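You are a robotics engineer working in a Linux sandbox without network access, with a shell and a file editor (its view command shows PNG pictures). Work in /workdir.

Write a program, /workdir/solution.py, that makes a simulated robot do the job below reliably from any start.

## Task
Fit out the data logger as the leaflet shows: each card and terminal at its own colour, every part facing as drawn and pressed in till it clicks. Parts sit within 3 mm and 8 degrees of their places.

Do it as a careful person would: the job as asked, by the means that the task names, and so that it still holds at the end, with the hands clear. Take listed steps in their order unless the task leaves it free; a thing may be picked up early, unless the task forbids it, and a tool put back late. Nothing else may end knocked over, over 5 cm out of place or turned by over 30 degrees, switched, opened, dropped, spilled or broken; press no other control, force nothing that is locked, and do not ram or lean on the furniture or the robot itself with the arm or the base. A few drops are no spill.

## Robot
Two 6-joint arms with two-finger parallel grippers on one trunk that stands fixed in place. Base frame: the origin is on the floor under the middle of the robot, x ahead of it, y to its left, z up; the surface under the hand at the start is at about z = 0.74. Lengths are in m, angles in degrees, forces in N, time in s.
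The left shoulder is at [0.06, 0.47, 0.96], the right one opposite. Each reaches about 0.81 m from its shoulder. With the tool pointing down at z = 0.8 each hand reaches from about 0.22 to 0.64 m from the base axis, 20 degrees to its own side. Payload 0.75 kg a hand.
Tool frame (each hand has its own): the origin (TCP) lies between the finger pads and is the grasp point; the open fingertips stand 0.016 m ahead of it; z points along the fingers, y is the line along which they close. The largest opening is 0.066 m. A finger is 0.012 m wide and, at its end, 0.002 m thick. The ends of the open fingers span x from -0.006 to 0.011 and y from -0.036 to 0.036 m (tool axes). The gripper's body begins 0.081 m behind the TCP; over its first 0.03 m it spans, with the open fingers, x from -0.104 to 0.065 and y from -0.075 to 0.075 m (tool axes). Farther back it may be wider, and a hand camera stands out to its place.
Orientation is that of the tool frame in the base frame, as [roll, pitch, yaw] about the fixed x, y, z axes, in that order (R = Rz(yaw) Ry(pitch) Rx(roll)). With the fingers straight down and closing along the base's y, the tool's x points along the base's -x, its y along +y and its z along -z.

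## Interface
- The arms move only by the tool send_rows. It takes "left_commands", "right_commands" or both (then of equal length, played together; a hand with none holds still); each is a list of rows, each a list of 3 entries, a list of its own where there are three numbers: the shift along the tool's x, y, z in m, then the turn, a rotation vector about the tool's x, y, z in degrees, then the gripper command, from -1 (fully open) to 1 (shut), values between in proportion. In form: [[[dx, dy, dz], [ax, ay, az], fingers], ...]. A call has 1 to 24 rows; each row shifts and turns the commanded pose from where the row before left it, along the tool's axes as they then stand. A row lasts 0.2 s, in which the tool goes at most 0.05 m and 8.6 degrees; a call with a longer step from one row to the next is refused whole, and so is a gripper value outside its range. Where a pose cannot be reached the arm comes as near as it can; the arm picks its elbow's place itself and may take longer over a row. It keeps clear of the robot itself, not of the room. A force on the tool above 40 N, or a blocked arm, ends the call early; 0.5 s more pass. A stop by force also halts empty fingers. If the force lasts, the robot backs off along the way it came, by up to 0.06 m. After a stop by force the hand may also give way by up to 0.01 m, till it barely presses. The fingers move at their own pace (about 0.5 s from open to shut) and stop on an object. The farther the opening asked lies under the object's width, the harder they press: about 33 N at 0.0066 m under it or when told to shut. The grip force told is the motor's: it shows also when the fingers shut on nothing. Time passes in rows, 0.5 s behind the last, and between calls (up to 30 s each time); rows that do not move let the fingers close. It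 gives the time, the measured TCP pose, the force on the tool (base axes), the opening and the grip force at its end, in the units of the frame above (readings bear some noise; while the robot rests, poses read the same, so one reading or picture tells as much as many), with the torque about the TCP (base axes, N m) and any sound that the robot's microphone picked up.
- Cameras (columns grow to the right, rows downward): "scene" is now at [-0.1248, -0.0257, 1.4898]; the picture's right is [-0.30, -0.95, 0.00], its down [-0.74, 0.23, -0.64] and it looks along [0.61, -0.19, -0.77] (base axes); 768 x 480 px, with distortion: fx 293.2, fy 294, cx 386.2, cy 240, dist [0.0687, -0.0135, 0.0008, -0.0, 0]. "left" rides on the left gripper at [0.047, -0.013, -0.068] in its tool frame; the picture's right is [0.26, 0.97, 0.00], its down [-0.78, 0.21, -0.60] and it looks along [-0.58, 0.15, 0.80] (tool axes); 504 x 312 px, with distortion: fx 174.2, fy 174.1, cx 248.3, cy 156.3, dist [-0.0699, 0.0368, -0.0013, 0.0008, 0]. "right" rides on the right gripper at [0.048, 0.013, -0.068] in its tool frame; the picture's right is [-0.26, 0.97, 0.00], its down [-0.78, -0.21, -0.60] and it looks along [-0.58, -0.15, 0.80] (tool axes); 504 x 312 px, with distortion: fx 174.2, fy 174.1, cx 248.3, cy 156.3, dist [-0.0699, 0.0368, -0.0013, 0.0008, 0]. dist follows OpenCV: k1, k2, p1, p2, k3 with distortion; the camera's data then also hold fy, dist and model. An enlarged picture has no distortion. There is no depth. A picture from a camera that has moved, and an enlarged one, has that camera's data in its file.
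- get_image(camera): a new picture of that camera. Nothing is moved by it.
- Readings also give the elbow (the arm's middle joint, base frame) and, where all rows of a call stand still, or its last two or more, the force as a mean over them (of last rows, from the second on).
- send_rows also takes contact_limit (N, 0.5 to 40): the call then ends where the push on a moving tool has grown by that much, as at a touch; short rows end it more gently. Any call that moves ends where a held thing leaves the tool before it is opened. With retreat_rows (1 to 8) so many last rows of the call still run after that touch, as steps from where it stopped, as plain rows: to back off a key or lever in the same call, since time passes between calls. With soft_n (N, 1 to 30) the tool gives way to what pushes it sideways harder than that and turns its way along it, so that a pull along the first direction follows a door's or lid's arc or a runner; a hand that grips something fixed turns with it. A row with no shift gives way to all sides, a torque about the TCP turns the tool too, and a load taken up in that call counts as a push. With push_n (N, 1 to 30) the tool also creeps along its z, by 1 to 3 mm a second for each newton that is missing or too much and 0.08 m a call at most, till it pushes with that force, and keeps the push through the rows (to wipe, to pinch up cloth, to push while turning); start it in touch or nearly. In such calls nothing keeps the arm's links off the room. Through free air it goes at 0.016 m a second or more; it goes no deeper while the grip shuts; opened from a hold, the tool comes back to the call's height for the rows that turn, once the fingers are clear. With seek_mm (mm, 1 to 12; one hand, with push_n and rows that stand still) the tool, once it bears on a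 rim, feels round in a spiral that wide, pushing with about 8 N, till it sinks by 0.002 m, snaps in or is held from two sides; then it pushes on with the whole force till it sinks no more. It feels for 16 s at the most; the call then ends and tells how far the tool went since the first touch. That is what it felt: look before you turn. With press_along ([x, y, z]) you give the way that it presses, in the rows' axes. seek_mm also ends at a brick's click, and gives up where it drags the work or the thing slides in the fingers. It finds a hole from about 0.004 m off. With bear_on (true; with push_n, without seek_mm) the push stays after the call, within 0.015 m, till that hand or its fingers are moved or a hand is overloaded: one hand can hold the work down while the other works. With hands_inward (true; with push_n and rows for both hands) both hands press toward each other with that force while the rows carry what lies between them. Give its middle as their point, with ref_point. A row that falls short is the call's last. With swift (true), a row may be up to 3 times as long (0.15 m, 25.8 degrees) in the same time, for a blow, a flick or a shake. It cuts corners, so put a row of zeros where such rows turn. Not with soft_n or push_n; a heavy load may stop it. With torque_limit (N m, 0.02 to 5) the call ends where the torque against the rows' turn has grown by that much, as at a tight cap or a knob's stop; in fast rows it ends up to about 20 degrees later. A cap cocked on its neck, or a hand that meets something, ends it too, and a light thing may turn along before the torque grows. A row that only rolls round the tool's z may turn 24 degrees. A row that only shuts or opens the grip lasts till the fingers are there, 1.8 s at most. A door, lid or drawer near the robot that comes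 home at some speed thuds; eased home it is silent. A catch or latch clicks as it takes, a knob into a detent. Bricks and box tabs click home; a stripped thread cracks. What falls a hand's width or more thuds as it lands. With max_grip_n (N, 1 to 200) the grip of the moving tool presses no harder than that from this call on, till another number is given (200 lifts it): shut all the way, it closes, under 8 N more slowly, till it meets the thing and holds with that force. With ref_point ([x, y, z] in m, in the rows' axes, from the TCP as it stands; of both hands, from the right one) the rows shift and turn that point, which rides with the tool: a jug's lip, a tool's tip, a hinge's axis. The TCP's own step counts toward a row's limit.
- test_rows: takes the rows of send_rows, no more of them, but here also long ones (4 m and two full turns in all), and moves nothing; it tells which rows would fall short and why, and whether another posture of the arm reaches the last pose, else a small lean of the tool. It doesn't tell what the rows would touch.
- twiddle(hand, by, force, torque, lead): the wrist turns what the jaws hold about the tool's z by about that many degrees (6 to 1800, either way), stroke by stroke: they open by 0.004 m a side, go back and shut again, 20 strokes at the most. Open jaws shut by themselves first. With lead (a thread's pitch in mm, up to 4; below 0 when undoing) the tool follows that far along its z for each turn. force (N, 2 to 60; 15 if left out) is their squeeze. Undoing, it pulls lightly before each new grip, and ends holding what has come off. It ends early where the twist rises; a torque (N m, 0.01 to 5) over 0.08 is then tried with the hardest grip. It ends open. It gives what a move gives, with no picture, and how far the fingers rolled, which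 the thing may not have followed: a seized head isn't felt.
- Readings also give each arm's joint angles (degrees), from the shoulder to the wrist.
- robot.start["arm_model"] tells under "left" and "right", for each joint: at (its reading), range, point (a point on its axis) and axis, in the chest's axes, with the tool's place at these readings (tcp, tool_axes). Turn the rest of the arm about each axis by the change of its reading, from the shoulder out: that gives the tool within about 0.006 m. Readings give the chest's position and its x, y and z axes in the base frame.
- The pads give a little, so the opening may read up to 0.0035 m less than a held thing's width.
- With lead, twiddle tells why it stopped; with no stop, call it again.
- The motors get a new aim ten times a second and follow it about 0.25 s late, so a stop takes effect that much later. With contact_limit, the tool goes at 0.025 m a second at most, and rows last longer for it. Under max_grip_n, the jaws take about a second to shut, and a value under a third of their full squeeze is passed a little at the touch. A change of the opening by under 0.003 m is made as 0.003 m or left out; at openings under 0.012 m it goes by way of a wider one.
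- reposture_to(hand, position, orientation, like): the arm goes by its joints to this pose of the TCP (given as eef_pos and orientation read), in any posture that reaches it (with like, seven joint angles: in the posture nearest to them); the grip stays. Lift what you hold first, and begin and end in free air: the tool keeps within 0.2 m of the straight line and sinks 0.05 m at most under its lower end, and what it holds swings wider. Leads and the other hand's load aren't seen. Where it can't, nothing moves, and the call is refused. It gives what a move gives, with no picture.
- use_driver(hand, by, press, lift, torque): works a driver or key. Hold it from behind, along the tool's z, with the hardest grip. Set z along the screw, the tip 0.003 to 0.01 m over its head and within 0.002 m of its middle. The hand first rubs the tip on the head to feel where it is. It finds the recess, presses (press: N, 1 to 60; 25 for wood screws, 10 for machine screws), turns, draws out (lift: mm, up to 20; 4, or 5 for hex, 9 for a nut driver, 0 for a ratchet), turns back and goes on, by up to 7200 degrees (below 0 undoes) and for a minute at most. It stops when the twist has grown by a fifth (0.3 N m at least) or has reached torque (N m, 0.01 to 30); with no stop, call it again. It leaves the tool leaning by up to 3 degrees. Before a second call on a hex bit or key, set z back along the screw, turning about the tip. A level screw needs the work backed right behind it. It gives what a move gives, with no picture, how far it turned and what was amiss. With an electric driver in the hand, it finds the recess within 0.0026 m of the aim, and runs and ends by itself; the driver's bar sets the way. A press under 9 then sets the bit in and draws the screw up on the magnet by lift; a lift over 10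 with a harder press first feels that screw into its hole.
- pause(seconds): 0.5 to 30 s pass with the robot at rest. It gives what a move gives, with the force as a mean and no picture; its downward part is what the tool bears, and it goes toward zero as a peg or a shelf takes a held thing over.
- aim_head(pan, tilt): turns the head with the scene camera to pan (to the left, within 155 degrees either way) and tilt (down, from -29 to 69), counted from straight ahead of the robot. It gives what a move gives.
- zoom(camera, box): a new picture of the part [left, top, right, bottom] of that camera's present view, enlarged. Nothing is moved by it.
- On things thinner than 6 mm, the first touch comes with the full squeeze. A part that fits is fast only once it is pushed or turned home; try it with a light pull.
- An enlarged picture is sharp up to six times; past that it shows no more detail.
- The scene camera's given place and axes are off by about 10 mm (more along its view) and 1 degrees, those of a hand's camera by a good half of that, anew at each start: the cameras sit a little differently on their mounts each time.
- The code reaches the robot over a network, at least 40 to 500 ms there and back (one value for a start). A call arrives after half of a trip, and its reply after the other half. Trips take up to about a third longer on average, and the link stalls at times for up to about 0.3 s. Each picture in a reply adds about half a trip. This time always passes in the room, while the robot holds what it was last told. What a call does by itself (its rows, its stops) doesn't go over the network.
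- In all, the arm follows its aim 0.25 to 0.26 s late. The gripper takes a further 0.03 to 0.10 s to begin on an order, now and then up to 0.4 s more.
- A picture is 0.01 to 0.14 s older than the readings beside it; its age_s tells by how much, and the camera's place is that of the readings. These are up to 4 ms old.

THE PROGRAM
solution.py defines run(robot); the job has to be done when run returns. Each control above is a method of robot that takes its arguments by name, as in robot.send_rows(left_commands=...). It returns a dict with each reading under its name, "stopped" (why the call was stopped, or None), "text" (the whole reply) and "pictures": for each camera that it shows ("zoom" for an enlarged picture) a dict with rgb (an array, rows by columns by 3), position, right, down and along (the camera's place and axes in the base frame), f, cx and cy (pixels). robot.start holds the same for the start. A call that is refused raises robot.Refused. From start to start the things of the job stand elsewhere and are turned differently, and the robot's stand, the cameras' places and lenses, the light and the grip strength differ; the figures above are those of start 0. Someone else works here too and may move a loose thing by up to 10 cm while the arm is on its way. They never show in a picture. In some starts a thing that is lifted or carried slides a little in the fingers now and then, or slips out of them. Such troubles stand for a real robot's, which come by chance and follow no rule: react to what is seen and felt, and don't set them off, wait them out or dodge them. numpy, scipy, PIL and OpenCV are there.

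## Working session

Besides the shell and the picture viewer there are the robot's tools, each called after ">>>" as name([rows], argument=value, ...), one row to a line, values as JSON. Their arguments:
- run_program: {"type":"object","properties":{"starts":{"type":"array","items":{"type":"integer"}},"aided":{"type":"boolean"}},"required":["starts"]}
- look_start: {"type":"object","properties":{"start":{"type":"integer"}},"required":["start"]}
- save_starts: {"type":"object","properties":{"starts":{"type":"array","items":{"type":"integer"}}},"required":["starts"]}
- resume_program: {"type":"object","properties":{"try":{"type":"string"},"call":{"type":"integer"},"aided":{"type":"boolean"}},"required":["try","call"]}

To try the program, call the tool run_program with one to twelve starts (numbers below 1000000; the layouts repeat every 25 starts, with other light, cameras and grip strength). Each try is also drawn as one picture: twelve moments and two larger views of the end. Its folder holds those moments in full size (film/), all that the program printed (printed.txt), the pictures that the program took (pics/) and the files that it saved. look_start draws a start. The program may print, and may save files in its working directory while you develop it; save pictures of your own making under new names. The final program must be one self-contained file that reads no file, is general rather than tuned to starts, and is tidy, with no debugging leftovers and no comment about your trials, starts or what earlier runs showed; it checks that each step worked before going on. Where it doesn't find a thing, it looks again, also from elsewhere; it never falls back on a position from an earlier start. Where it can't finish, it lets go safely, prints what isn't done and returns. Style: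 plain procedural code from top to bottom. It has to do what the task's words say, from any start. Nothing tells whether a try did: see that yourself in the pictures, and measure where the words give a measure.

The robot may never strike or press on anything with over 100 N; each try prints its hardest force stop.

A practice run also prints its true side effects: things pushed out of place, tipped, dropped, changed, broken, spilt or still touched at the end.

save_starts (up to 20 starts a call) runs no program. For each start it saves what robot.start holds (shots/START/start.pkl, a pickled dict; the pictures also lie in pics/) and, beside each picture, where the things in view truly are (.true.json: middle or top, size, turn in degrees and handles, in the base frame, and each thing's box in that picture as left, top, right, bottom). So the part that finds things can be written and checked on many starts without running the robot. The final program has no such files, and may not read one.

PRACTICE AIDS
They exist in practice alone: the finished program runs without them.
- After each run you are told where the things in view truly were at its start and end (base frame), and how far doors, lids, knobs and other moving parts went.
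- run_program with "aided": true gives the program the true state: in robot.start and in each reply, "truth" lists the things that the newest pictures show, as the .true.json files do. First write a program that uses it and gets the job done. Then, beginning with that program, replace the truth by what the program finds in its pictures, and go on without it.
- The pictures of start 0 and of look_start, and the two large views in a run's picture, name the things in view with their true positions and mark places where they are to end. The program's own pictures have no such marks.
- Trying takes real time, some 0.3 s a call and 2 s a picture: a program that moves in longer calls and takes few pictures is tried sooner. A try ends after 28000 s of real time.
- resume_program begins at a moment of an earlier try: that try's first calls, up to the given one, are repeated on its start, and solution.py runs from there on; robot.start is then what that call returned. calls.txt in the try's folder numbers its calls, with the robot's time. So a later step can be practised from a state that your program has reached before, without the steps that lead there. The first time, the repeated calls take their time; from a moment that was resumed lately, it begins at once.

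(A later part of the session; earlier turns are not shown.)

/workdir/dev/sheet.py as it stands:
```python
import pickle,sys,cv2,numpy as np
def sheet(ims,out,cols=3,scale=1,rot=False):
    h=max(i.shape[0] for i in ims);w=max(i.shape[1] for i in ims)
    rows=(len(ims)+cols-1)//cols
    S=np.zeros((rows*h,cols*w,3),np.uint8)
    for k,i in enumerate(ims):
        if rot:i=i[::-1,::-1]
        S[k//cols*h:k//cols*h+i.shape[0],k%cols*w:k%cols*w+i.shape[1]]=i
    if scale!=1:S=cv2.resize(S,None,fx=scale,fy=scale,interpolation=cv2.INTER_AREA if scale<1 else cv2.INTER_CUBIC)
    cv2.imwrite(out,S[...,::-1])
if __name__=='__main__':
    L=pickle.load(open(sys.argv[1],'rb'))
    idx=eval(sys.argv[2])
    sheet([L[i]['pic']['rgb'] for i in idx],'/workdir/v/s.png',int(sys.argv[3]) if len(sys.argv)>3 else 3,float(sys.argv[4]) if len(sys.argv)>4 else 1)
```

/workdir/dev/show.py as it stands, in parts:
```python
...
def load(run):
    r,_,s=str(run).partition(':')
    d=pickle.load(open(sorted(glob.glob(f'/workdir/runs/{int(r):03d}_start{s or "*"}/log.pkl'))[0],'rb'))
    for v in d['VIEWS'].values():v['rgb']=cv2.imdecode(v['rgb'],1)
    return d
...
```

```bash
cd /workdir; cat > dev/calls.py <<'E'
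import sys,itertools
L=[l.split(None,3) for l in open('/workdir/runs/%s/calls.txt'%sys.argv[1])]
a,b=int(sys.argv[2]),int(sys.argv[3])
out=[]
for k,g in itertools.groupby(L[a-1:b],key=lambda l:l[3].strip()):
    g=list(g); out.append('%s@%ds:%s%s'%(g[0][0],float(g[0][1]),k.replace('reposture_to','R').replace('send_rows','s').replace('zoom','Z'),'x%d'%len(g) if len(g)>1 else ''))
print(' '.join(out))
E
python3 dev/calls.py 059_start121 440 1265; echo; python3 dev/calls.py 059_start128 1 200; ls runs/059_start121/film; ls runs/059_start121/pics | wc -l; cat dev/show.py | head -30; ls dev
```

```text
440@681s:sx14 454@698s:Zx2 456@701s:sx13 469@725s:Rx2 471@727s:Zx2 473@731s:s 474@732s:Rx2 476@735s:Zx2 478@737s:sx12 490@754s:Z 491@756s:Rx2 493@758s:Zx2 495@761s:sx15 510@782s:Rx3 513@786s:Zx2 515@790s:s 516@792s:Rx2 518@795s:Zx2 520@797s:sx21 541@826s:Z 542@828s:Rx3 545@831s:Zx2 547@834s:sx4 551@839s:Zx2 553@841s:sx18 571@877s:Zx2 573@881s:sx4 577@888s:Zx2 579@893s:sx4 583@900s:Zx2 585@903s:sx15 600@941s:Rx3 603@945s:Zx8 611@988s:s 612@990s:Rx2 614@992s:Zx2 616@995s:sx24 640@1031s:Rx2 642@1033s:Zx9 651@1074s:s 652@1076s:Rx2 654@1078s:Zx2 656@1081s:sx35 691@1133s:Rx2 693@1136s:Zx10 703@1173s:s 704@1175s:Rx2 706@1177s:Zx10 716@1197s:Rx2 718@1201s:s 719@1203s:Rx2 721@1205s:Zx11 732@1228s:Rx2 734@1232s:s 735@1233s:Rx2 737@1235s:Zx12 749@1262s:Rx2 751@1265s:s 752@1267s:R 753@1267s:Zx12 765@1287s:R 766@1288s:s 767@1290s:R 768@1290s:Zx11 779@1312s:R 780@1313s:s 781@1315s:Rx2 783@1317s:Zx9 792@1340s:Rx2 794@1344s:s 795@1345s:Rx2 797@1347s:Zx8 805@1370s:Rx2 807@1374s:s 808@1376s:Rx2 810@1378s:Zx2 812@1381s:Rx2 814@1383s:Zx8 822@1418s:s 823@1420s:Rx2 825@1422s:Zx2 827@1425s:Rx2 829@1427s:Zx7 836@1464s:s 837@1466s:Rx2 839@1468s:Zx12 851@1494s:Rx2 853@1497s:s 854@1499s:Rx2 856@1501s:Zx11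 867@1524s:Rx2 869@1528s:s 870@1530s:Rx3 873@1533s:Zx2 875@1536s:sx19 894@1566s:Rx2 896@1568s:Zx10 906@1612s:s 907@1613s:Rx2 909@1615s:Zx2 911@1618s:Rx2 913@1620s:Zx7 920@1656s:s 921@1658s:Rx2 923@1660s:Zx2 925@1663s:Rx2 927@1665s:Zx7 934@1693s:s 935@1695s:R 936@1695s:Zx13 949@1716s:R 950@1719s:s 951@1720s:Rx2 953@1722s:Zx2 955@1725s:Rx2 957@1727s:Zx7 964@1761s:s 965@1762s:R 966@1763s:Zx12 978@1785s:R 979@1789s:s 980@1791s:Rx2 982@1793s:Zx2 984@1796s:Rx2 986@1797s:Zx8 994@1833s:s 995@1835s:R 996@1836s:Zx14 1010@1859s:R 1011@1861s:s 1012@1863s:Rx2 1014@1865s:Zx2 1016@1868s:Rx2 1018@1870s:Zx8 1026@1907s:s 1027@1908s:Rx2 1029@1910s:Zx2 1031@1914s:sx20 1051@1943s:Rx2 1053@1945s:Zx8 1061@1983s:s 1062@1984s:Rx2 1064@1986s:Zx2 1066@1989s:Rx2 1068@1991s:Zx6 1074@2026s:s 1075@2028s:Rx2 1077@2030s:Zx2 1079@2032s:sx25 1104@2069s:Rx2 1106@2071s:Zx8 1114@2108s:s 1115@2110s:Rx2 1117@2112s:Zx2 1119@2114s:Rx2 1121@2116s:Zx7 1128@2152s:s 1129@2154s:Rx2 1131@2156s:Zx2 1133@2159s:Rx2 1135@2161s:Zx7 1142@2194s:s 1143@2196s:R 1144@2196s:Zx14 1158@2219s:R 1159@2221s:s 1160@2223s:Rx2 1162@2225s:Zx12 1174@2249s:Rx2 1176@2252s:s 1177@2254s:Rx2 1179@2255s:Zx9 1188@2276s:Rx2 1190@2279s:s 1191@2281s:Rx2 1193@2283s:Zx10 1203@2306s:Rx2 1205@2310s:s 1206@2311s:R 1207@2311s:Zx11 1218@2330s:R 1219@2331s:s 1220@2333s:R 1221@2333s:Zx13 1234@2354s:R 1235@2356s:s 1236@2358s:Rx2 1238@2360s:Zx9 1247@2381s:Rx2 1249@2385s:s 1250@2386s:Rx2 1252@2388s:Zx10 1262@2413s:Rx2 1264@2416s:sx2

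1@2s:R 2@2s:Z 3@4s:R 4@4s:Z 5@5s:aim_head 6@5s:get_image 7@6s:Zx14 21@71s:Rx2 23@73s:Z 24@76s:Rx4 28@81s:Z 29@84s:Rx2 31@86s:Zx2 33@96s:s 34@97s:Rx2 36@100s:Zx2 38@102s:sx22 60@128s:R 61@130s:sx2 63@135s:Rx2 65@137s:Zx2 67@140s:s 68@141s:Rx3 71@144s:Zx2 73@146s:sx23 96@173s:Z 97@175s:Rx4 101@179s:Zx2 103@181s:sx9 112@190s:Zx2 114@192s:sx14 128@206s:Zx2 130@208s:sx6 136@217s:Rx3 139@221s:Zx2 141@224s:s 142@225s:Rx3 145@228s:Zx2 147@230s:sx27 174@264s:Z 175@265s:Rx2 177@266s:Zx2 179@269s:sx6 185@274s:Zx2 187@276s:sx14
00_0s.png
01_88s.png
02_141s.png
03_221s.png
04_341s.png
05_523s.png
06_837s.png
07_1033s.png
08_1291s.png
09_1614s.png
10_2016s.png
11_2418s.png
962
import pickle,sys,glob,cv2,numpy as np
from sheet import sheet
def load(run):
    r,_,s=str(run).partition(':')
    d=pickle.load(open(sorted(glob.glob(f'/workdir/runs/{int(r):03d}_start{s or "*"}/log.pkl'))[0],'rb'))
    for v in d['VIEWS'].values():v['rgb']=cv2.imdecode(v['rgb'],1)
    return d
def tile(d,i,scale=1.0,first=False):
    l=d['LOG'][i];out=[]
    for v in l['views']:
        im=d['VIEWS'][v['id']]['rgb'];s=scale*504/im.shape[1]*1.3
        im=cv2.resize(im,None,fx=s,fy=s,interpolation=cv2.INTER_CUBIC)
        for key,col in(('uv0',(0,255,255)),('uv',(255,0,255)))[0 if first else 1:]:
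            for u,w in (v[key]+.5)*s-.5:cv2.circle(im,(int(u*16),int(w*16)),10,col,-1,cv2.LINE_AA,4)
        cv2.putText(im,f"{i} {l['by']} {l['r']['score']:.2f}",(4,16),0,.5,(255,255,0),1,cv2.LINE_AA);out.append(im)
    return out
if __name__=='__main__':
    d=load(sys.argv[1]);idx=eval(sys.argv[2]);cols=int(sys.argv[3]) if len(sys.argv)>3 else 3
    sheet(sum((tile(d,i,float(sys.argv[4]) if len(sys.argv)>4 else 1,len(sys.argv)>5) for i in idx),[]),'/workdir/v/s.png',cols)
base0.py
br.sh
c1.py
c2.py
c3.py
calls.py
col.pkl
col.py
col2.py
col3.py
cov.py
cs.py
dist.py
dv.py
e1.py
e2.py
e3.py
e4.py
e5.py
e6.py
ed.py
ex.py
ex2.py
ex3.py
ex4.py
ex5.py
f0.pkl
f1.py
f2.py
f3.py
fc.py
fz.py
g0.pkl
geo.py
gh.pkl
gh.py
groups.pkl
hp.py
hs.py
hs2.py
jf.py
js.py
kin.py
kin0.py
lay.py
ld.py
lib.py
lib0.py
lib_old.py
m1.py
m2.py
m3.py
m4.pkl
m4.py
m5.py
m6.py
mk.sh
mt.py
mt2.py
near.py
ov.py
p1.py
p2.py
p3.py
p4.py
pk.py
pl.py
pl2.py
pl3.py
pr.sh
q1.py
q2.py
q3.py
qs.py
r1.py
r3.py
r4.py
rg.py
rg0.txt
rg1.txt
rg2.py
rg3.py
rp.py
rp2.py
rs.py
s1.py
s2.py
s2_0.pkl
s2_1.pkl
s3.py
sb.py
sb2.py
sheet.py
show.py
st.py
tn.py
tri0.py
undef.py
x1.py
x2.py
x3.py
x4.py
x5.py
x6.py
x7.py
xb.py
z.py
```

```bash
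cd /workdir; cat dev/sheet.py; cat > dev/pics.py <<'E'
import sys,cv2,glob
from sheet import sheet
run=sys.argv[1];idx=eval(sys.argv[2]);cols=int(sys.argv[3]);s=float(sys.argv[4]) if len(sys.argv)>4 else 1
out=[]
for i in idx:
    for f in sorted(glob.glob('/workdir/runs/%s/pics/%03d_*.png'%(run,i))):
        im=cv2.imread(f)[...,::-1].copy();k=s*504/im.shape[1]
        im=cv2.resize(im,None,fx=k,fy=k,interpolation=cv2.INTER_AREA if k<1 else cv2.INTER_CUBIC)
        cv2.putText(im,str(i),(4,16),0,.6,(255,255,0),1,cv2.LINE_AA);out.append(im)
sheet(out,'/workdir/v/s.png',cols)
E
cd dev; python3 pics.py 059_start121 "[541,545,546,551,552,571,572,577,578,583,584,603,604,605,614,615]" 4 0.9; cat ../runs/059_start121/pics/584_zoom.json
```

```text
import pickle,sys,cv2,numpy as np
def sheet(ims,out,cols=3,scale=1,rot=False):
    h=max(i.shape[0] for i in ims);w=max(i.shape[1] for i in ims)
    rows=(len(ims)+cols-1)//cols
    S=np.zeros((rows*h,cols*w,3),np.uint8)
    for k,i in enumerate(ims):
        if rot:i=i[::-1,::-1]
        S[k//cols*h:k//cols*h+i.shape[0],k%cols*w:k%cols*w+i.shape[1]]=i
    if scale!=1:S=cv2.resize(S,None,fx=scale,fy=scale,interpolation=cv2.INTER_AREA if scale<1 else cv2.INTER_CUBIC)
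    cv2.imwrite(out,S[...,::-1])
if __name__=='__main__':
    L=pickle.load(open(sys.argv[1],'rb'))
    idx=eval(sys.argv[2])
    sheet([L[i]['pic']['rgb'] for i in idx],'/workdir/v/s.png',int(sys.argv[3]) if len(sys.argv)>3 else 3,float(sys.argv[4]) if len(sys.argv)>4 else 1)Traceback (most recent call last):
  File "/workdir/dev/pics.py", line 10, in <module>
    sheet(out,'/workdir/v/s.png',cols)
    ~~~~~^^^^^^^^^^^^^^^^^^^^^^^^^^^^^
  File "/workdir/dev/sheet.py", line 3, in sheet
    h=max(i.shape[0] for i in ims);w=max(i.shape[1] for i in ims)
ValueError: max() iterable argument is empty
cat: ../runs/059_start121/pics/584_zoom.json: No such file or directory
```

View /workdir/v/s.png

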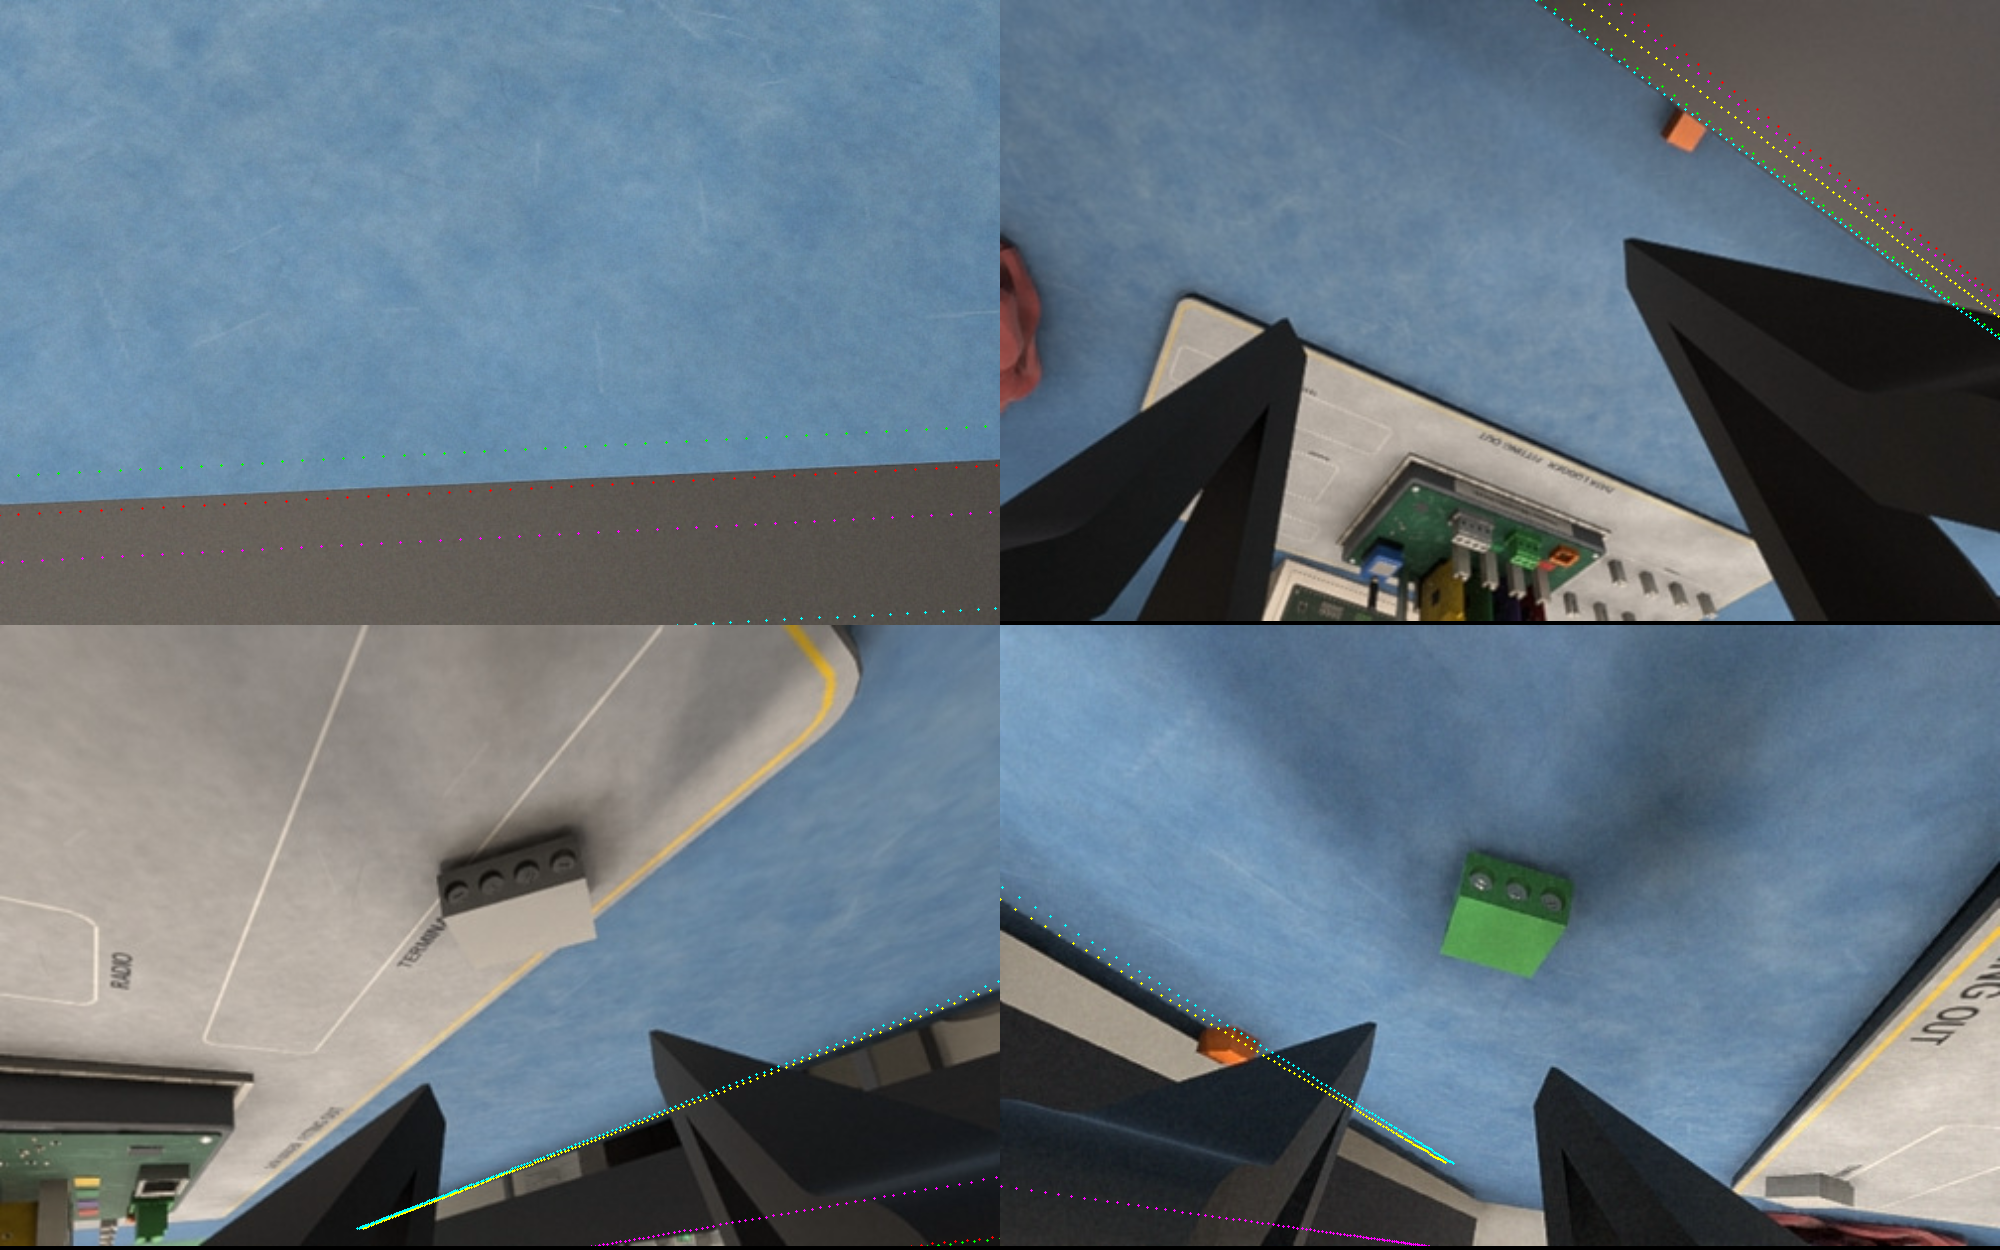

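```bash
cd /workdir; ls runs/059_start121/pics | grep png | tr '\n' ' ' | cut -c1-3000; echo; cat runs/059_start121/pics/004_zoom.json; grep -c zoom runs/059_start121/calls.txt
```

```text
000_left.png 000_right.png 000_scene.png 002_zoom.png 004_zoom.png 007_scene.png 008_zoom.png 009_zoom.png 010_zoom.png 011_zoom.png 012_zoom.png 013_zoom.png 015_zoom.png 016_zoom.png 017_zoom.png 019_zoom.png 020_zoom.png 022_zoom.png 024_zoom.png 025_zoom.png 027_zoom.png 032_zoom.png 038_zoom.png 042_zoom.png 043_zoom.png 049_zoom.png 050_zoom.png 079_zoom.png 084_zoom.png 085_zoom.png 092_zoom.png 093_zoom.png 1001_zoom.png 1002_zoom.png 1003_zoom.png 1004_zoom.png 1005_zoom.png 1006_zoom.png 1007_zoom.png 1008_zoom.png 1009_zoom.png 1014_zoom.png 1015_zoom.png 1018_zoom.png 1019_zoom.png 1020_zoom.png 1021_zoom.png 1022_zoom.png 1023_zoom.png 1024_zoom.png 1027_zoom.png 1028_zoom.png 1029_zoom.png 1030_zoom.png 1031_zoom.png 1032_zoom.png 1033_zoom.png 1034_zoom.png 1035_zoom.png 1036_zoom.png 1037_zoom.png 1038_zoom.png 1043_zoom.png 1044_zoom.png 1047_zoom.png 1049_zoom.png 1050_zoom.png 1051_zoom.png 1052_zoom.png 1053_zoom.png 1054_zoom.png 1055_zoom.png 1058_zoom.png 1059_zoom.png 1060_zoom.png 1061_zoom.png 1062_zoom.png 1063_zoom.png 1064_zoom.png 1065_zoom.png 1066_zoom.png 1067_zoom.png 1068_zoom.png 1069_zoom.png 1070_zoom.png 1071_zoom.png 1076_zoom.png 1077_zoom.png 1080_zoom.png 1081_zoom.png 1082_zoom.png 1083_zoom.png 1084_zoom.png 1086_zoom.png 1087_zoom.png 1088_zoom.png 1092_zoom.png 1093_zoom.png 1116_zoom.png 1117_zoom.png 1118_zoom.png 1119_zoom.png 1120_zoom.png 1121_zoom.png 1122_zoom.png 1123_zoom.png 1127_zoom.png 1128_zoom.png 1131_zoom.png 1132_zoom.png 1133_zoom.png 1134_zoom.png 1135_zoom.png 1137_zoom.png 1141_zoom.png 1142_zoom.png 115_zoom.png 116_zoom.png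 1170_zoom.png 1171_zoom.png 1172_zoom.png 1173_zoom.png 1174_zoom.png 1175_zoom.png 1176_zoom.png 1177_zoom.png 1181_zoom.png 1182_zoom.png 1185_zoom.png 1186_zoom.png 1187_zoom.png 1188_zoom.png 1189_zoom.png 1191_zoom.png 1192_zoom.png 1196_zoom.png 1197_zoom.png 1200_zoom.png 1201_zoom.png 1202_zoom.png 1203_zoom.png 1204_zoom.png 1205_zoom.png 1206_zoom.png 1209_zoom.png 1210_zoom.png 1211_zoom.png 1212_zoom.png 1213_zoom.png 1214_zoom.png 1215_zoom.png 1216_zoom.png 1217_zoom.png 1218_zoom.png 1219_zoom.png 1220_zoom.png 1221_zoom.png 1222_zoom.png 1227_zoom.png 1228_zoom.png 1229_zoom.png 1230_zoom.png 1231_zoom.png 1232_zoom.png 1233_zoom.png 1234_zoom.png 1235_zoom.png 1236_zoom.png 1237_zoom.png 1238_zoom.png 1245_zoom.png 1246_zoom.png 1247_zoom.png 1248_zoom.png 1249_zoom.png 1250_zoom.png 1251_zoom.png 1252_zoom.png 1253_zoom.png 1259_zoom.png 1260_zoom.png 1261_zoom.png 1262_zoom.png 1263_zoom.png 1264_zoom.png 1265_zoom.png 1266_zoom.png 1267_zoom.png 1268_zoom.png 1273_zoom.png 1274_zoom.png 1275_zoom.png 1276_zoom.png 1277_zoom.png 1278_zoom.png 1279_zoom.png 1280_zoom.png 1281_zoom.png 1282_zoom.png 1283_zoom.png 1287_zoom.png 1288_zoom.png 1289_zoom.png 1290_zoom.png 1291_zoom.png 1292_zoom.png 1293_zoom.png 1294_zoom.png 1295_zoom.png 1296_zoom.png 1297_zoom.png 1298_zoom.png 1299_zoom.png 1304_zoom.png 1305_zoom.png 1306_zoom.png 1307_zo

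{"position": [0.2592, -0.4675, 1.1015], "right": [0.2557, 0.9668, 0.0023], "down": [0.7665, -0.2042, 0.6089], "along": [0.5891, -0.1539, -0.7933], "f": 285.5, "cx": 252.1, "cy": 169.5, "age_s": 0.023}477
```

```bash
cd /workdir/dev; cat > pics.py <<'E'
import sys,cv2,glob,os
from sheet import sheet
def files(run):
    F=sorted((f for f in glob.glob('/workdir/runs/%s/pics/*_zoom.png'%run)),key=lambda f:int(os.path.basename(f).split('_')[0]))
    C=[int(l.split()[0]) for l in open('/workdir/runs/%s/calls.txt'%run) if l.split()[-1]=='zoom']
    assert len(F)==len(C),(len(F),len(C))
    return dict(zip(C,F))
if __name__=='__main__':
    run=sys.argv[1];idx=eval(sys.argv[2]);cols=int(sys.argv[3]);s=float(sys.argv[4]) if len(sys.argv)>4 else 1
    out=[];F=files(run)
    for i in idx:
        if i not in F: continue
        im=cv2.imread(F[i])[...,::-1].copy();k=s*504/im.shape[1]
        im=cv2.resize(im,None,fx=k,fy=k,interpolation=cv2.INTER_AREA if k<1 else cv2.INTER_CUBIC)
        cv2.putText(im,str(i),(4,16),0,.6,(255,255,0),1,cv2.LINE_AA);out.append(im)
    sheet(out,'/workdir/v/s.png',cols)
E
python3 pics.py 059_start121 "[541,545,546,551,552,571,572,577,578,583,584,603,604,605,614,615]" 4 0.9
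```

```text
(no output)
```

View /workdir/v/s.png

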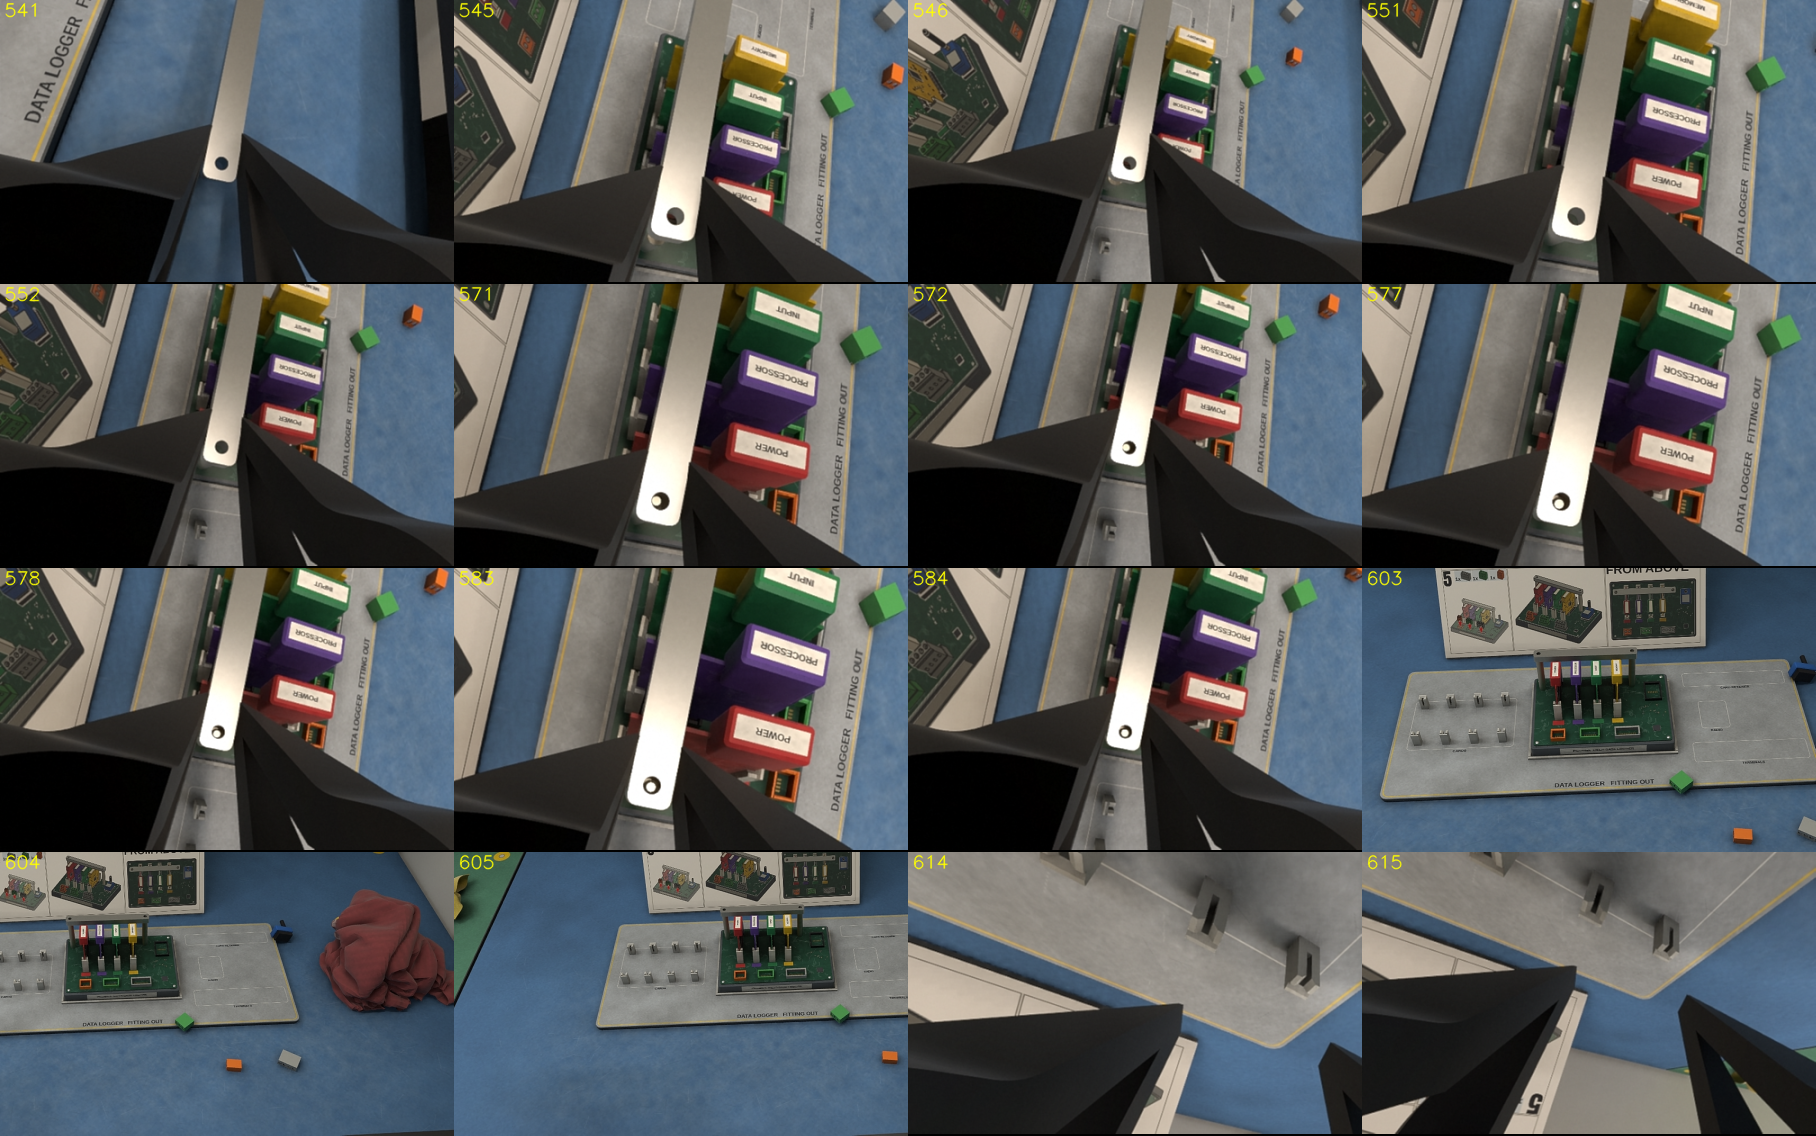

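```bash
cd /workdir/dev; python3 pics.py 059_start128 "[31,32,36,37,65,66,71,72]" 4 0.9; ls -d ../runs/*_start{3,28,53,78,103,128}; for r in $(ls -d ../runs/05[0-8]_start{3,28,53,78,103} 2>/dev/null); do echo == $r; grep -n -i 'radio' $r/printed.txt | cut -c1-200 | head -12; done; cat pl.py | head -30
```

```text
../runs/020_start3
../runs/025_start3
../runs/026_start3
../runs/027_start3
../runs/039_start28
../runs/044_start53
../runs/057_start78
../runs/059_start128
== ../runs/057_start78
16:  scores radio module [0.74 0.46 0.35 0.29 0.24 0.74 0.57 0.35 0.24 0.28]
17:  found radio module 0.74 [667.8 -80.8 752.1] [ 0.  0. 94.] False inf
32: [105] [106]  scores radio module [0.75]
33:  found radio module 0.75 [667.8 -80.8 752.1] [-0.  0. 93.] False inf
34:  plan radio module 25.9 16.4 (-15, -32) [ 340. -150.  740.]
731:== radio module
733: [247] [248]  scores radio module [0.74]
734:  found radio module 0.74 [ 342.7 -164.8  752.2] [-0.  0. 21.] False inf
735:  plan radio module 1.0 0.7 (0, 0) home
import sys,pickle,time,numpy as np
sys.path.insert(0,'/workdir/dev');sys.path.insert(0,'/workdir')
from show import load
from solution import *
def restore(d,call):
    arms,world,greys,lenses,parts=pickle.loads(d['MARKS'][call])
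    ARMS.update(arms);WORLD.update(world);GREYS.update(greys)
    for p,q in zip(PARTS,parts):p.update(q)
def options(part,n=8):
    maps=height_maps(part);t=time.time()
    C=np.array([grip_costs(part,maps,part['T'],spare_for(s),s) for s in SKEWS]);print('time',round(time.time()-t,1))
    seen=set()
    for k in np.argsort(C.ravel())[:3000]:
        s,c=divmod(k,C.shape[1]);side,g=divmod(c,len(part['grips']));hand=list(SIDE)[side]
        if not np.isfinite(C[s,c]) or len(seen)>=n:break
        G=part['grips'][g];tool=skewed(part['T']@G,SKEWS[s]);key=(tuple(apply(G,TIP).round()),abs(SKEWS[s][0]),abs(SKEWS[s][1]),abs(SKEWS[s][2]))
        if key in seen:continue
        seen.add(key);q=joints_for(hand,tool)
        print('  ',round(C[s,c],1),hand,g,SKEWS[s],'tips',apply(inv(WORLD['chassis'])@tool,TIP).round(),'along',tool[:3,2].round(2),'closing',tool[:3,1].round(2),'xup',tool[2,0].round(2),'q',q.round(),'room',np.round(room(maps,hand,q[None],14+spare_for(SKEWS[s])),1).ravel())
if __name__=='__main__':
    R=PARTS[4]
    for run,call,i in (('031:20',438,217),('028:5',499,269)):
        d=load(run);restore(d,call);R['T']=d['LOG'][i]['r']['T'];print(run);options(R);plan(R,[])
        C=WORLD['chassis'];y=apply(inv(C),middle_of(R))[1]
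        for x in (118.5,122,130):
            R['T']=C@shift(x,y,-8);print('flat at',x);options(R,3)ls: cannot access '../runs/*_start103': No such file or directory
```

View /workdir/v/s.png

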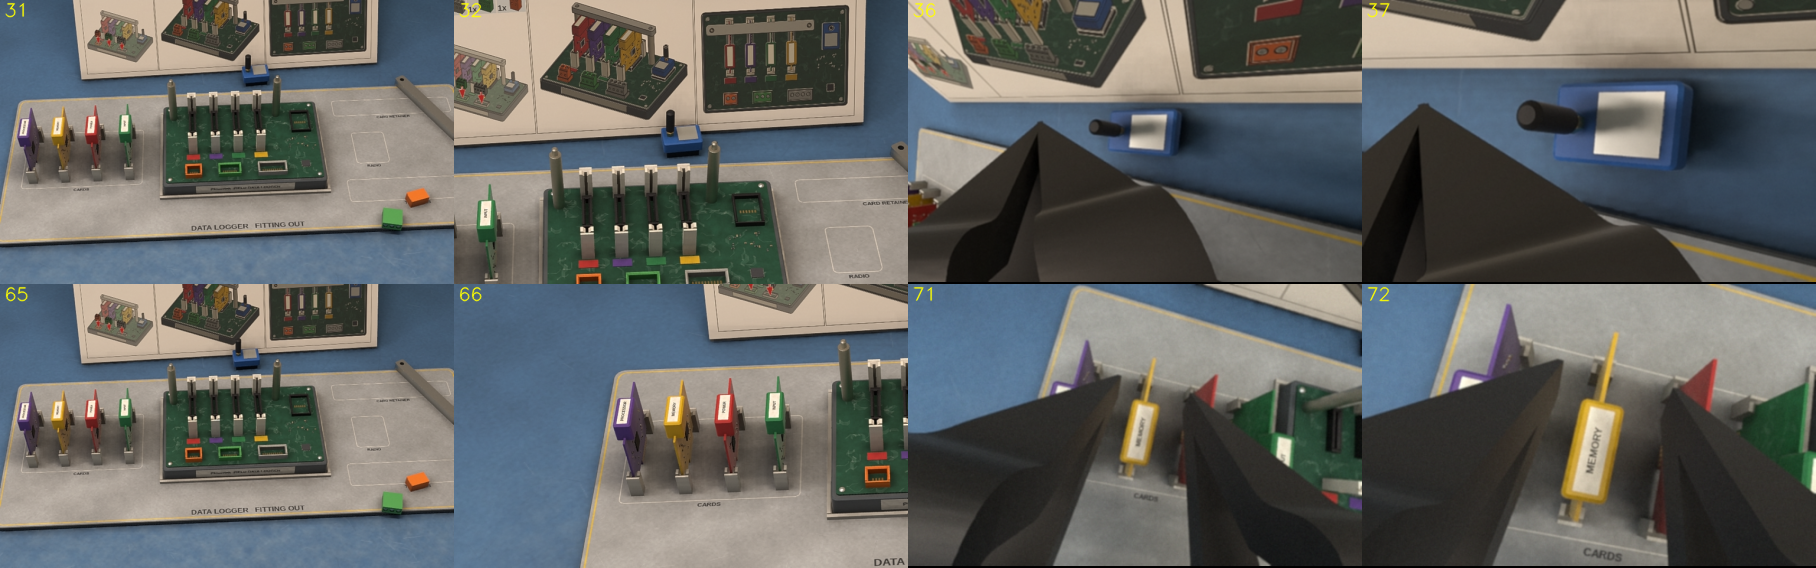

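```bash
cd /workdir; ls shots | tr '\n' ' '; python3 - <<'E'
import json,glob
for s in (3,28,53,78,128):
    for f in glob.glob('/workdir/shots/%d/pics/000_scene.true.json'%s):
        d=json.load(open(f))
        print(s,[t for t in (d if isinstance(d,list) else d.get('things',d)) if 'radio' in str(t)])
E
for r in 039_start28 044_start53 057_start78; do echo == $r; grep -n -i 'found radio' runs/$r/printed.txt | cut -c1-200 | head -3; done; sed -n 28,75p runs/057_start78/printed.txt | cut -c1-170; grep -n "def fit_all" -A18 src/g_job.py; grep -n "^def find" -A48 src/e_seek.py
```

```text
0 1 10 100 101 102 103 104 105 106 107 108 109 11 110 111 112 113 114 115 116 117 118 13 2 3 4 5 6 7 8 9 3 [{'name': 'radio module', 'centre': [0.683, -0.072, 0.764], 'size': [0.024, 0.036, 0.049], 'yaw': 4.0, 'tilt': 0, 'foot_top_z': [0.74, 0.789], 'box': [399, 247, 412, 261]}]
== 039_start28
17:  found radio module 0.73 [677.6 -47.9 752.1] [-0.  0. 95.] False inf
34:  found radio module 0.74 [677.5 -47.9 752.3] [-0.  0. 95.] False inf
64:  found radio module 0.72 [677.6 -47.8 752.3] [-1. -1. 95.] False inf
== 044_start53
17:  found radio module 0.75 [668.3 -83.  752.1] [ 0.  0. 94.] False inf
34:  found radio module 0.77 [668.3 -83.1 752.1] [ 0.  0. 94.] False inf
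716:  found radio module 0.79 [331.4 -60.5 752.1] [  -0.   -0. -180.] False inf
== 057_start78
17:  found radio module 0.74 [667.8 -80.8 752.1] [ 0.  0. 94.] False inf
33:  found radio module 0.75 [667.8 -80.8 752.1] [-0.  0. 93.] False inf
734:  found radio module 0.74 [ 342.7 -164.8  752.2] [-0.  0. 21.] False inf
  travel left [ -1. -20. 116.  -3.  84.  -1.] lift [0. 0. 0. 0.] short 0.0
  travel right [  46.   23.   92.  -41.   29. -124.] lift [0. 0. 0. 0.] short 0.0
 [104]  bearings right [ 19.8 -12.8  -6.    2.8   4.   -3.4] 0.52 prior [15.7 18.6 21.3  3.5  2.6  3. ]
  travel right [ -4. -16. 112.   6.  85.  -3.] lift [0. 0. 0. 0.] short 0.0
 [105] [106]  scores radio module [0.75]
  found radio module 0.75 [667.8 -80.8 752.1] [-0.  0. 93.] False inf
  plan radio module 25.9 16.4 (-15, -32) [ 340. -150.  740.]
    right tips [11.  0. 43.] closing [-1. -0.  0.] along [ 0.61  0.26 -0.75] [ 0.23 -0.63 -0.74] x up 0.67
  hidden [0.78 0.3  0.18] [False False False]
  travel right [  29.   63.   40.   22.   32. -157.] lift [0. 0. 0. 0.] short 0.0
 [108]  seen [-1.9  2.   1.5 -0.  -0.5  1.4] [0.74] 0.74
    sink [ 1.  12.6] [ 1.   0.  12.6] [-0.2  0.3 -0.6] [-6.1 -2.6  2.2] [-0.1 -0.6 -0.6  0.2 -0.  -0.1]
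    sink [0.4 2.4] [ 0.1 -0.3  2.4] [-0.5  0.7 -0.4] [-11.3  -5.4   2.2] [-0.2 -0.8 -0.2  0.3 -0.4 -0.3]
    sink [0.1 1.9] [ 0.1 -0.1  1.9] [-0.4  0.7 -0.2] [-6.7 -3.4  2.4] [-0.2 -0.7 -0.2  0.3 -0.6 -0.4]
    sink [ 0.2 -2. ] [ 0.   0.2 -2. ] [-0.7  0.6 -0. ] [-11.4  -4.9   2.4] [-0.2 -1.   0.   0.5 -0.6 -0.4]
    sink [ 1.7 14.3] [ 1.5  0.8 14.3] [-0.1  0.1  0.1] [1.8 0.4 1.3] [-0.1 -0.6  0.  -0.1 -0.3  0.2]
    sink [2.3 3.8] [-2.  -1.1  3.8] [-0.5  1.3 -0.1] [-10.2  -5.1   0.8] [-0.2 -0.6 -0.7 -0.1 -0.2 -0.1]
    sink [1.  3.5] [ 0.2 -0.9  3.5] [-0.5  0.4 -0.2] [-10.8  -5.3   2. ] [-0.1 -0.6 -0.7  0.2 -0.1 -0.2]
    sink [0.9 3.2] [ 0.4 -0.8  3.2] [-0.5  0.4 -0.1] [-3.5 -1.   1.8] [-0.  -0.5 -0.4  0.5 -0.6 -0.4]
    sink [ 0.6 -1.2] [ 0.6 -0.1 -1.2] [-0.5  0.2  0.1] [3.2 1.8 0.6] [-0.  -0.8 -0.3  0.3 -0.3  0.1]
  at grip [-0.   0.5 -2. ] [-0.3  0.2  0.4]
  gripped 9.2 of 8.0
  glid 30 [-0.2 -0.4 29.8] [0.  0.1 0.4] 40.0
 [109]  held [ 0.1 -0.1  0.  -0.1 -0.6  0. ] 0.18
 [110] [111] [112]  held [ 0.3  0.1 -0.8  0.1 -9.9  0.6] 0.33
 [113] [114]  held [ 0.2  0.  -0.   0.1 -6.8 -0. ] 0.3
  travel right [ 59.  47.  72. -25.  91. -43.] lift [-11.   8. -20.   0.] short 0.0
 [115]  held [ 0.1 -0.1  0.1  0.1 -0.3  0.1] 0.23
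 [116] [117]  held [ 0.   0.5 -0.1  0.3 -5.5  2. ] 0.31
 [118] [119]  held [-0.5 -0.3  1.8  0.1 -2.3  0. ] 0.28
  misfit [ 1.7 27.9] [ 0.3 -0.2  0. ]
    sink [1.7 9.3] [0.4 1.6 9.4] [0.3 0.  0. ] [-1.2 -2.   1.3] [-0.1 -0.3 -0.5 -0.2  0.1  0. ]
    sink [1.6 1.5] [0.1 1.6 1.6] [0.3 0.2 0.2] [-2.  -1.9  2. ] [-0.2 -0.2 -0.5 -0.2  0.3  0.1]
    sink [0.6 0.6] [-0.4 -0.3  0.7] [-0.3  0.3 -0.1] [-2.6 -5.1  0.9] [-0.1 -0.5 -0.3 -0.3  0.   0.2]
    sink [ 1.6 22.9] [-1.  -1.2 23.1] [-0.4  0.4 -0.2] [-2.3 -2.5  0.2] [-0.1 -0.5 -0.5 -0.4 -0.1  0.2]
    sink [ 0.8 21. ] [-0.6 -0.4 21.1] [-0.2  0.3 -0.2] [-4.2 -4.7  1.9] [-0.  -0.5 -0.4 -0.4 -0.2  0.2]
    sink [ 0.8 17.7] [-0.4 -0.7 17.8] [-0.3  0.3 -0. ] [-2.8 -2.5  2.9] [-0.  -0.6 -0.4 -0.4 -0.3  0.3]
    sink [ 0.5 17.7] [ 0.1 -0.5 17.8] [-0.3  0.2  0. ] [-2.5 -5.   4.8] [-0.  -0.3 -0.4 -0.3 -0.5  0.6]
  down [0.5 3.7] [-2.5 -5.   4.8]
  glid 35 [ 1.2  1.6 37.1] [ 0.7 -0.4 -0.3] 71.0
  travel right [ -4. -16. 112.   6.  85.  -3.] lift [0. 0. 0. 0.] short 0.8
== memory card
-- call 69 cpu 69
 [120] [121]  scores memory card [0.63]
  found memory card 0.63 [526.7 170.7 795.2] [-0. -0. -1.] True inf
  plan memory card 11.7 1.5 (0, 0) [548. -18. 776.]
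    left tips [-8.  0. 62.] closing [ 0. -1.  0.] along [ 0.81 -0.01 -0.59] [ 0.81 -0.01 -0.59] x up 0.81
  hidden [0.   0.   0.99] [False False False]
375:def fit_all(robot):
376-    """Goes through the leaflet's steps in their order, and stops at one that it cannot finish."""
377-    ready = wake(robot)
378-    for part in PARTS * 3:
379-        if ready and behind_chassis(part) and search(robot, part, False) and behind_chassis(part):
380-            move(robot, part, [], early=True)
381-    for step in (PARTS[:4], PARTS[4:5], PARTS[5:6], PARTS[6:]):
382-        for part in step * 2:
383-            if ready and not part['done']:
384-                print('==', part['name'])  #D
385-                fit_part(robot, part)
386-        ready = all(part['done'] for part in step)
387-
388-
389-def run(robot):
390-    try:
391-        fit_all(robot)
392-    except robot.Refused as refusal:
393-        print('The robot refused a call:', refusal)
175:def find(robot, part, views=None):
176-    """Finds the part: where it was last known, else in a card's place, else lying flat, else lying anyhow.
177-
178-    It looks with the camera of the wide views, if such are given. Tells whether it found the part."""
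179-    camera, size = views[0]['camera'] if views else 'scene', np.ptp(part['corners'], axis=0).max()
180-    best = best_of(robot, camera, part, [] if part['T'] is None else [part['T']])
181-    for stage, enough in enumerate((0.52, 0.52, 0.56 * (norm(TINTS[part['name']]) > 0.2))):
182-        if best[0] >= enough or best[0] > 0.45 and seat_of(part, best[1]) is not None:
183-            break
184-        views = views or wide_views(robot)
185-        if stage == 0:
186-            places = WORLD['chassis'] @ CARD_PLACES[:8 * (part['name'] in SLOTS)]
187-            guesses = [T for view in views for T in places[tinted(view, part, apply(places, (-20, 0, 68)))]]
188-        elif stage == 1:
189-            period = 180 if len(part['twins']) > 1 or len(part['homes']) > 1 else 360
190-            turns = spin(2, np.arange(0, period, min(12, 400 / size)))
191-            guesses = candidates(part, views, np.concatenate([turns @ rest for rest in part['rests']]))
192-        else:
193-            lies = [spin(2, RANDOM.uniform(0, 360)) @ resting(part['shapes'], part['middle'], up)
194-                    for up in RANDOM.normal(size=(1000, 3))]
195-            guesses = candidates(part, views, np.array(lies))
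196-        score, T, view = best_of(robot, camera, part, guesses)
197-        rolls = [90, 60, -60, 30, -30, 15, -15] if part is RETAINER and score < 0.6 else [90]  # it may lean on an edge
198-        for turn in (spin(2, 180), *spin(1, rolls)):
199-            if score > 0.3 and stage > 0:
200-                score, T = max((score, T), confirm(part, turned(part, T, turn), view), key=first_of)
201-        if score > best[0] + 0.03:
202-            best, part['votes'] = (score, T, view), []
203-    score, T, view = best
204-    if score < 0.4:
205-        part.update(T=None, lodged=False, votes=[])
206-        return False
207-    T = weigh_twins(part, T, view)
208-    part['lodged'] = seat_of(part, T) is not None
209-    part['T'] = T if part['lodged'] else rested(part, T, view['T'][:3, 3])
210-    print('  found', part['name'], round(score, 2), middle_of(part).round(1), turn_of(part['T']).round(), part['lodged'], round(part['margin'], 1))  #D
211-    return True
212-
213-
214-def see_loose(robot, hand, part):
215-    """Where the hand's camera shows the part, by that arm's reckoning; None if it isn't about where it was."""
216-    middle = middle_of(part)
217-    take_bearings(robot, hand, middle, part)
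218-    view = part_view(robot, hand, part, part['T'])
219-    turn = min(4, 200 / np.ptp(part['corners'], axis=0).max())
220-    spread = doubt([2, 2, 2, 3, 3, turn]) + np.pad(tool_doubt(hand)[1][:3, :3], (0, 3))
221-    results = [locate(part['shapes'], part['T'], [view], spread, middle, 6000)]
222-    if len(part['twins']) > 1 and not part['lodged'] and (part['margin'] < 6 or results[0]['merit'] < 0.65):
223-        rolls = turned(part, part['T'], np.array([np.eye(4), spin(0, 90), spin(1, 90), spin(2, 90)]))
```

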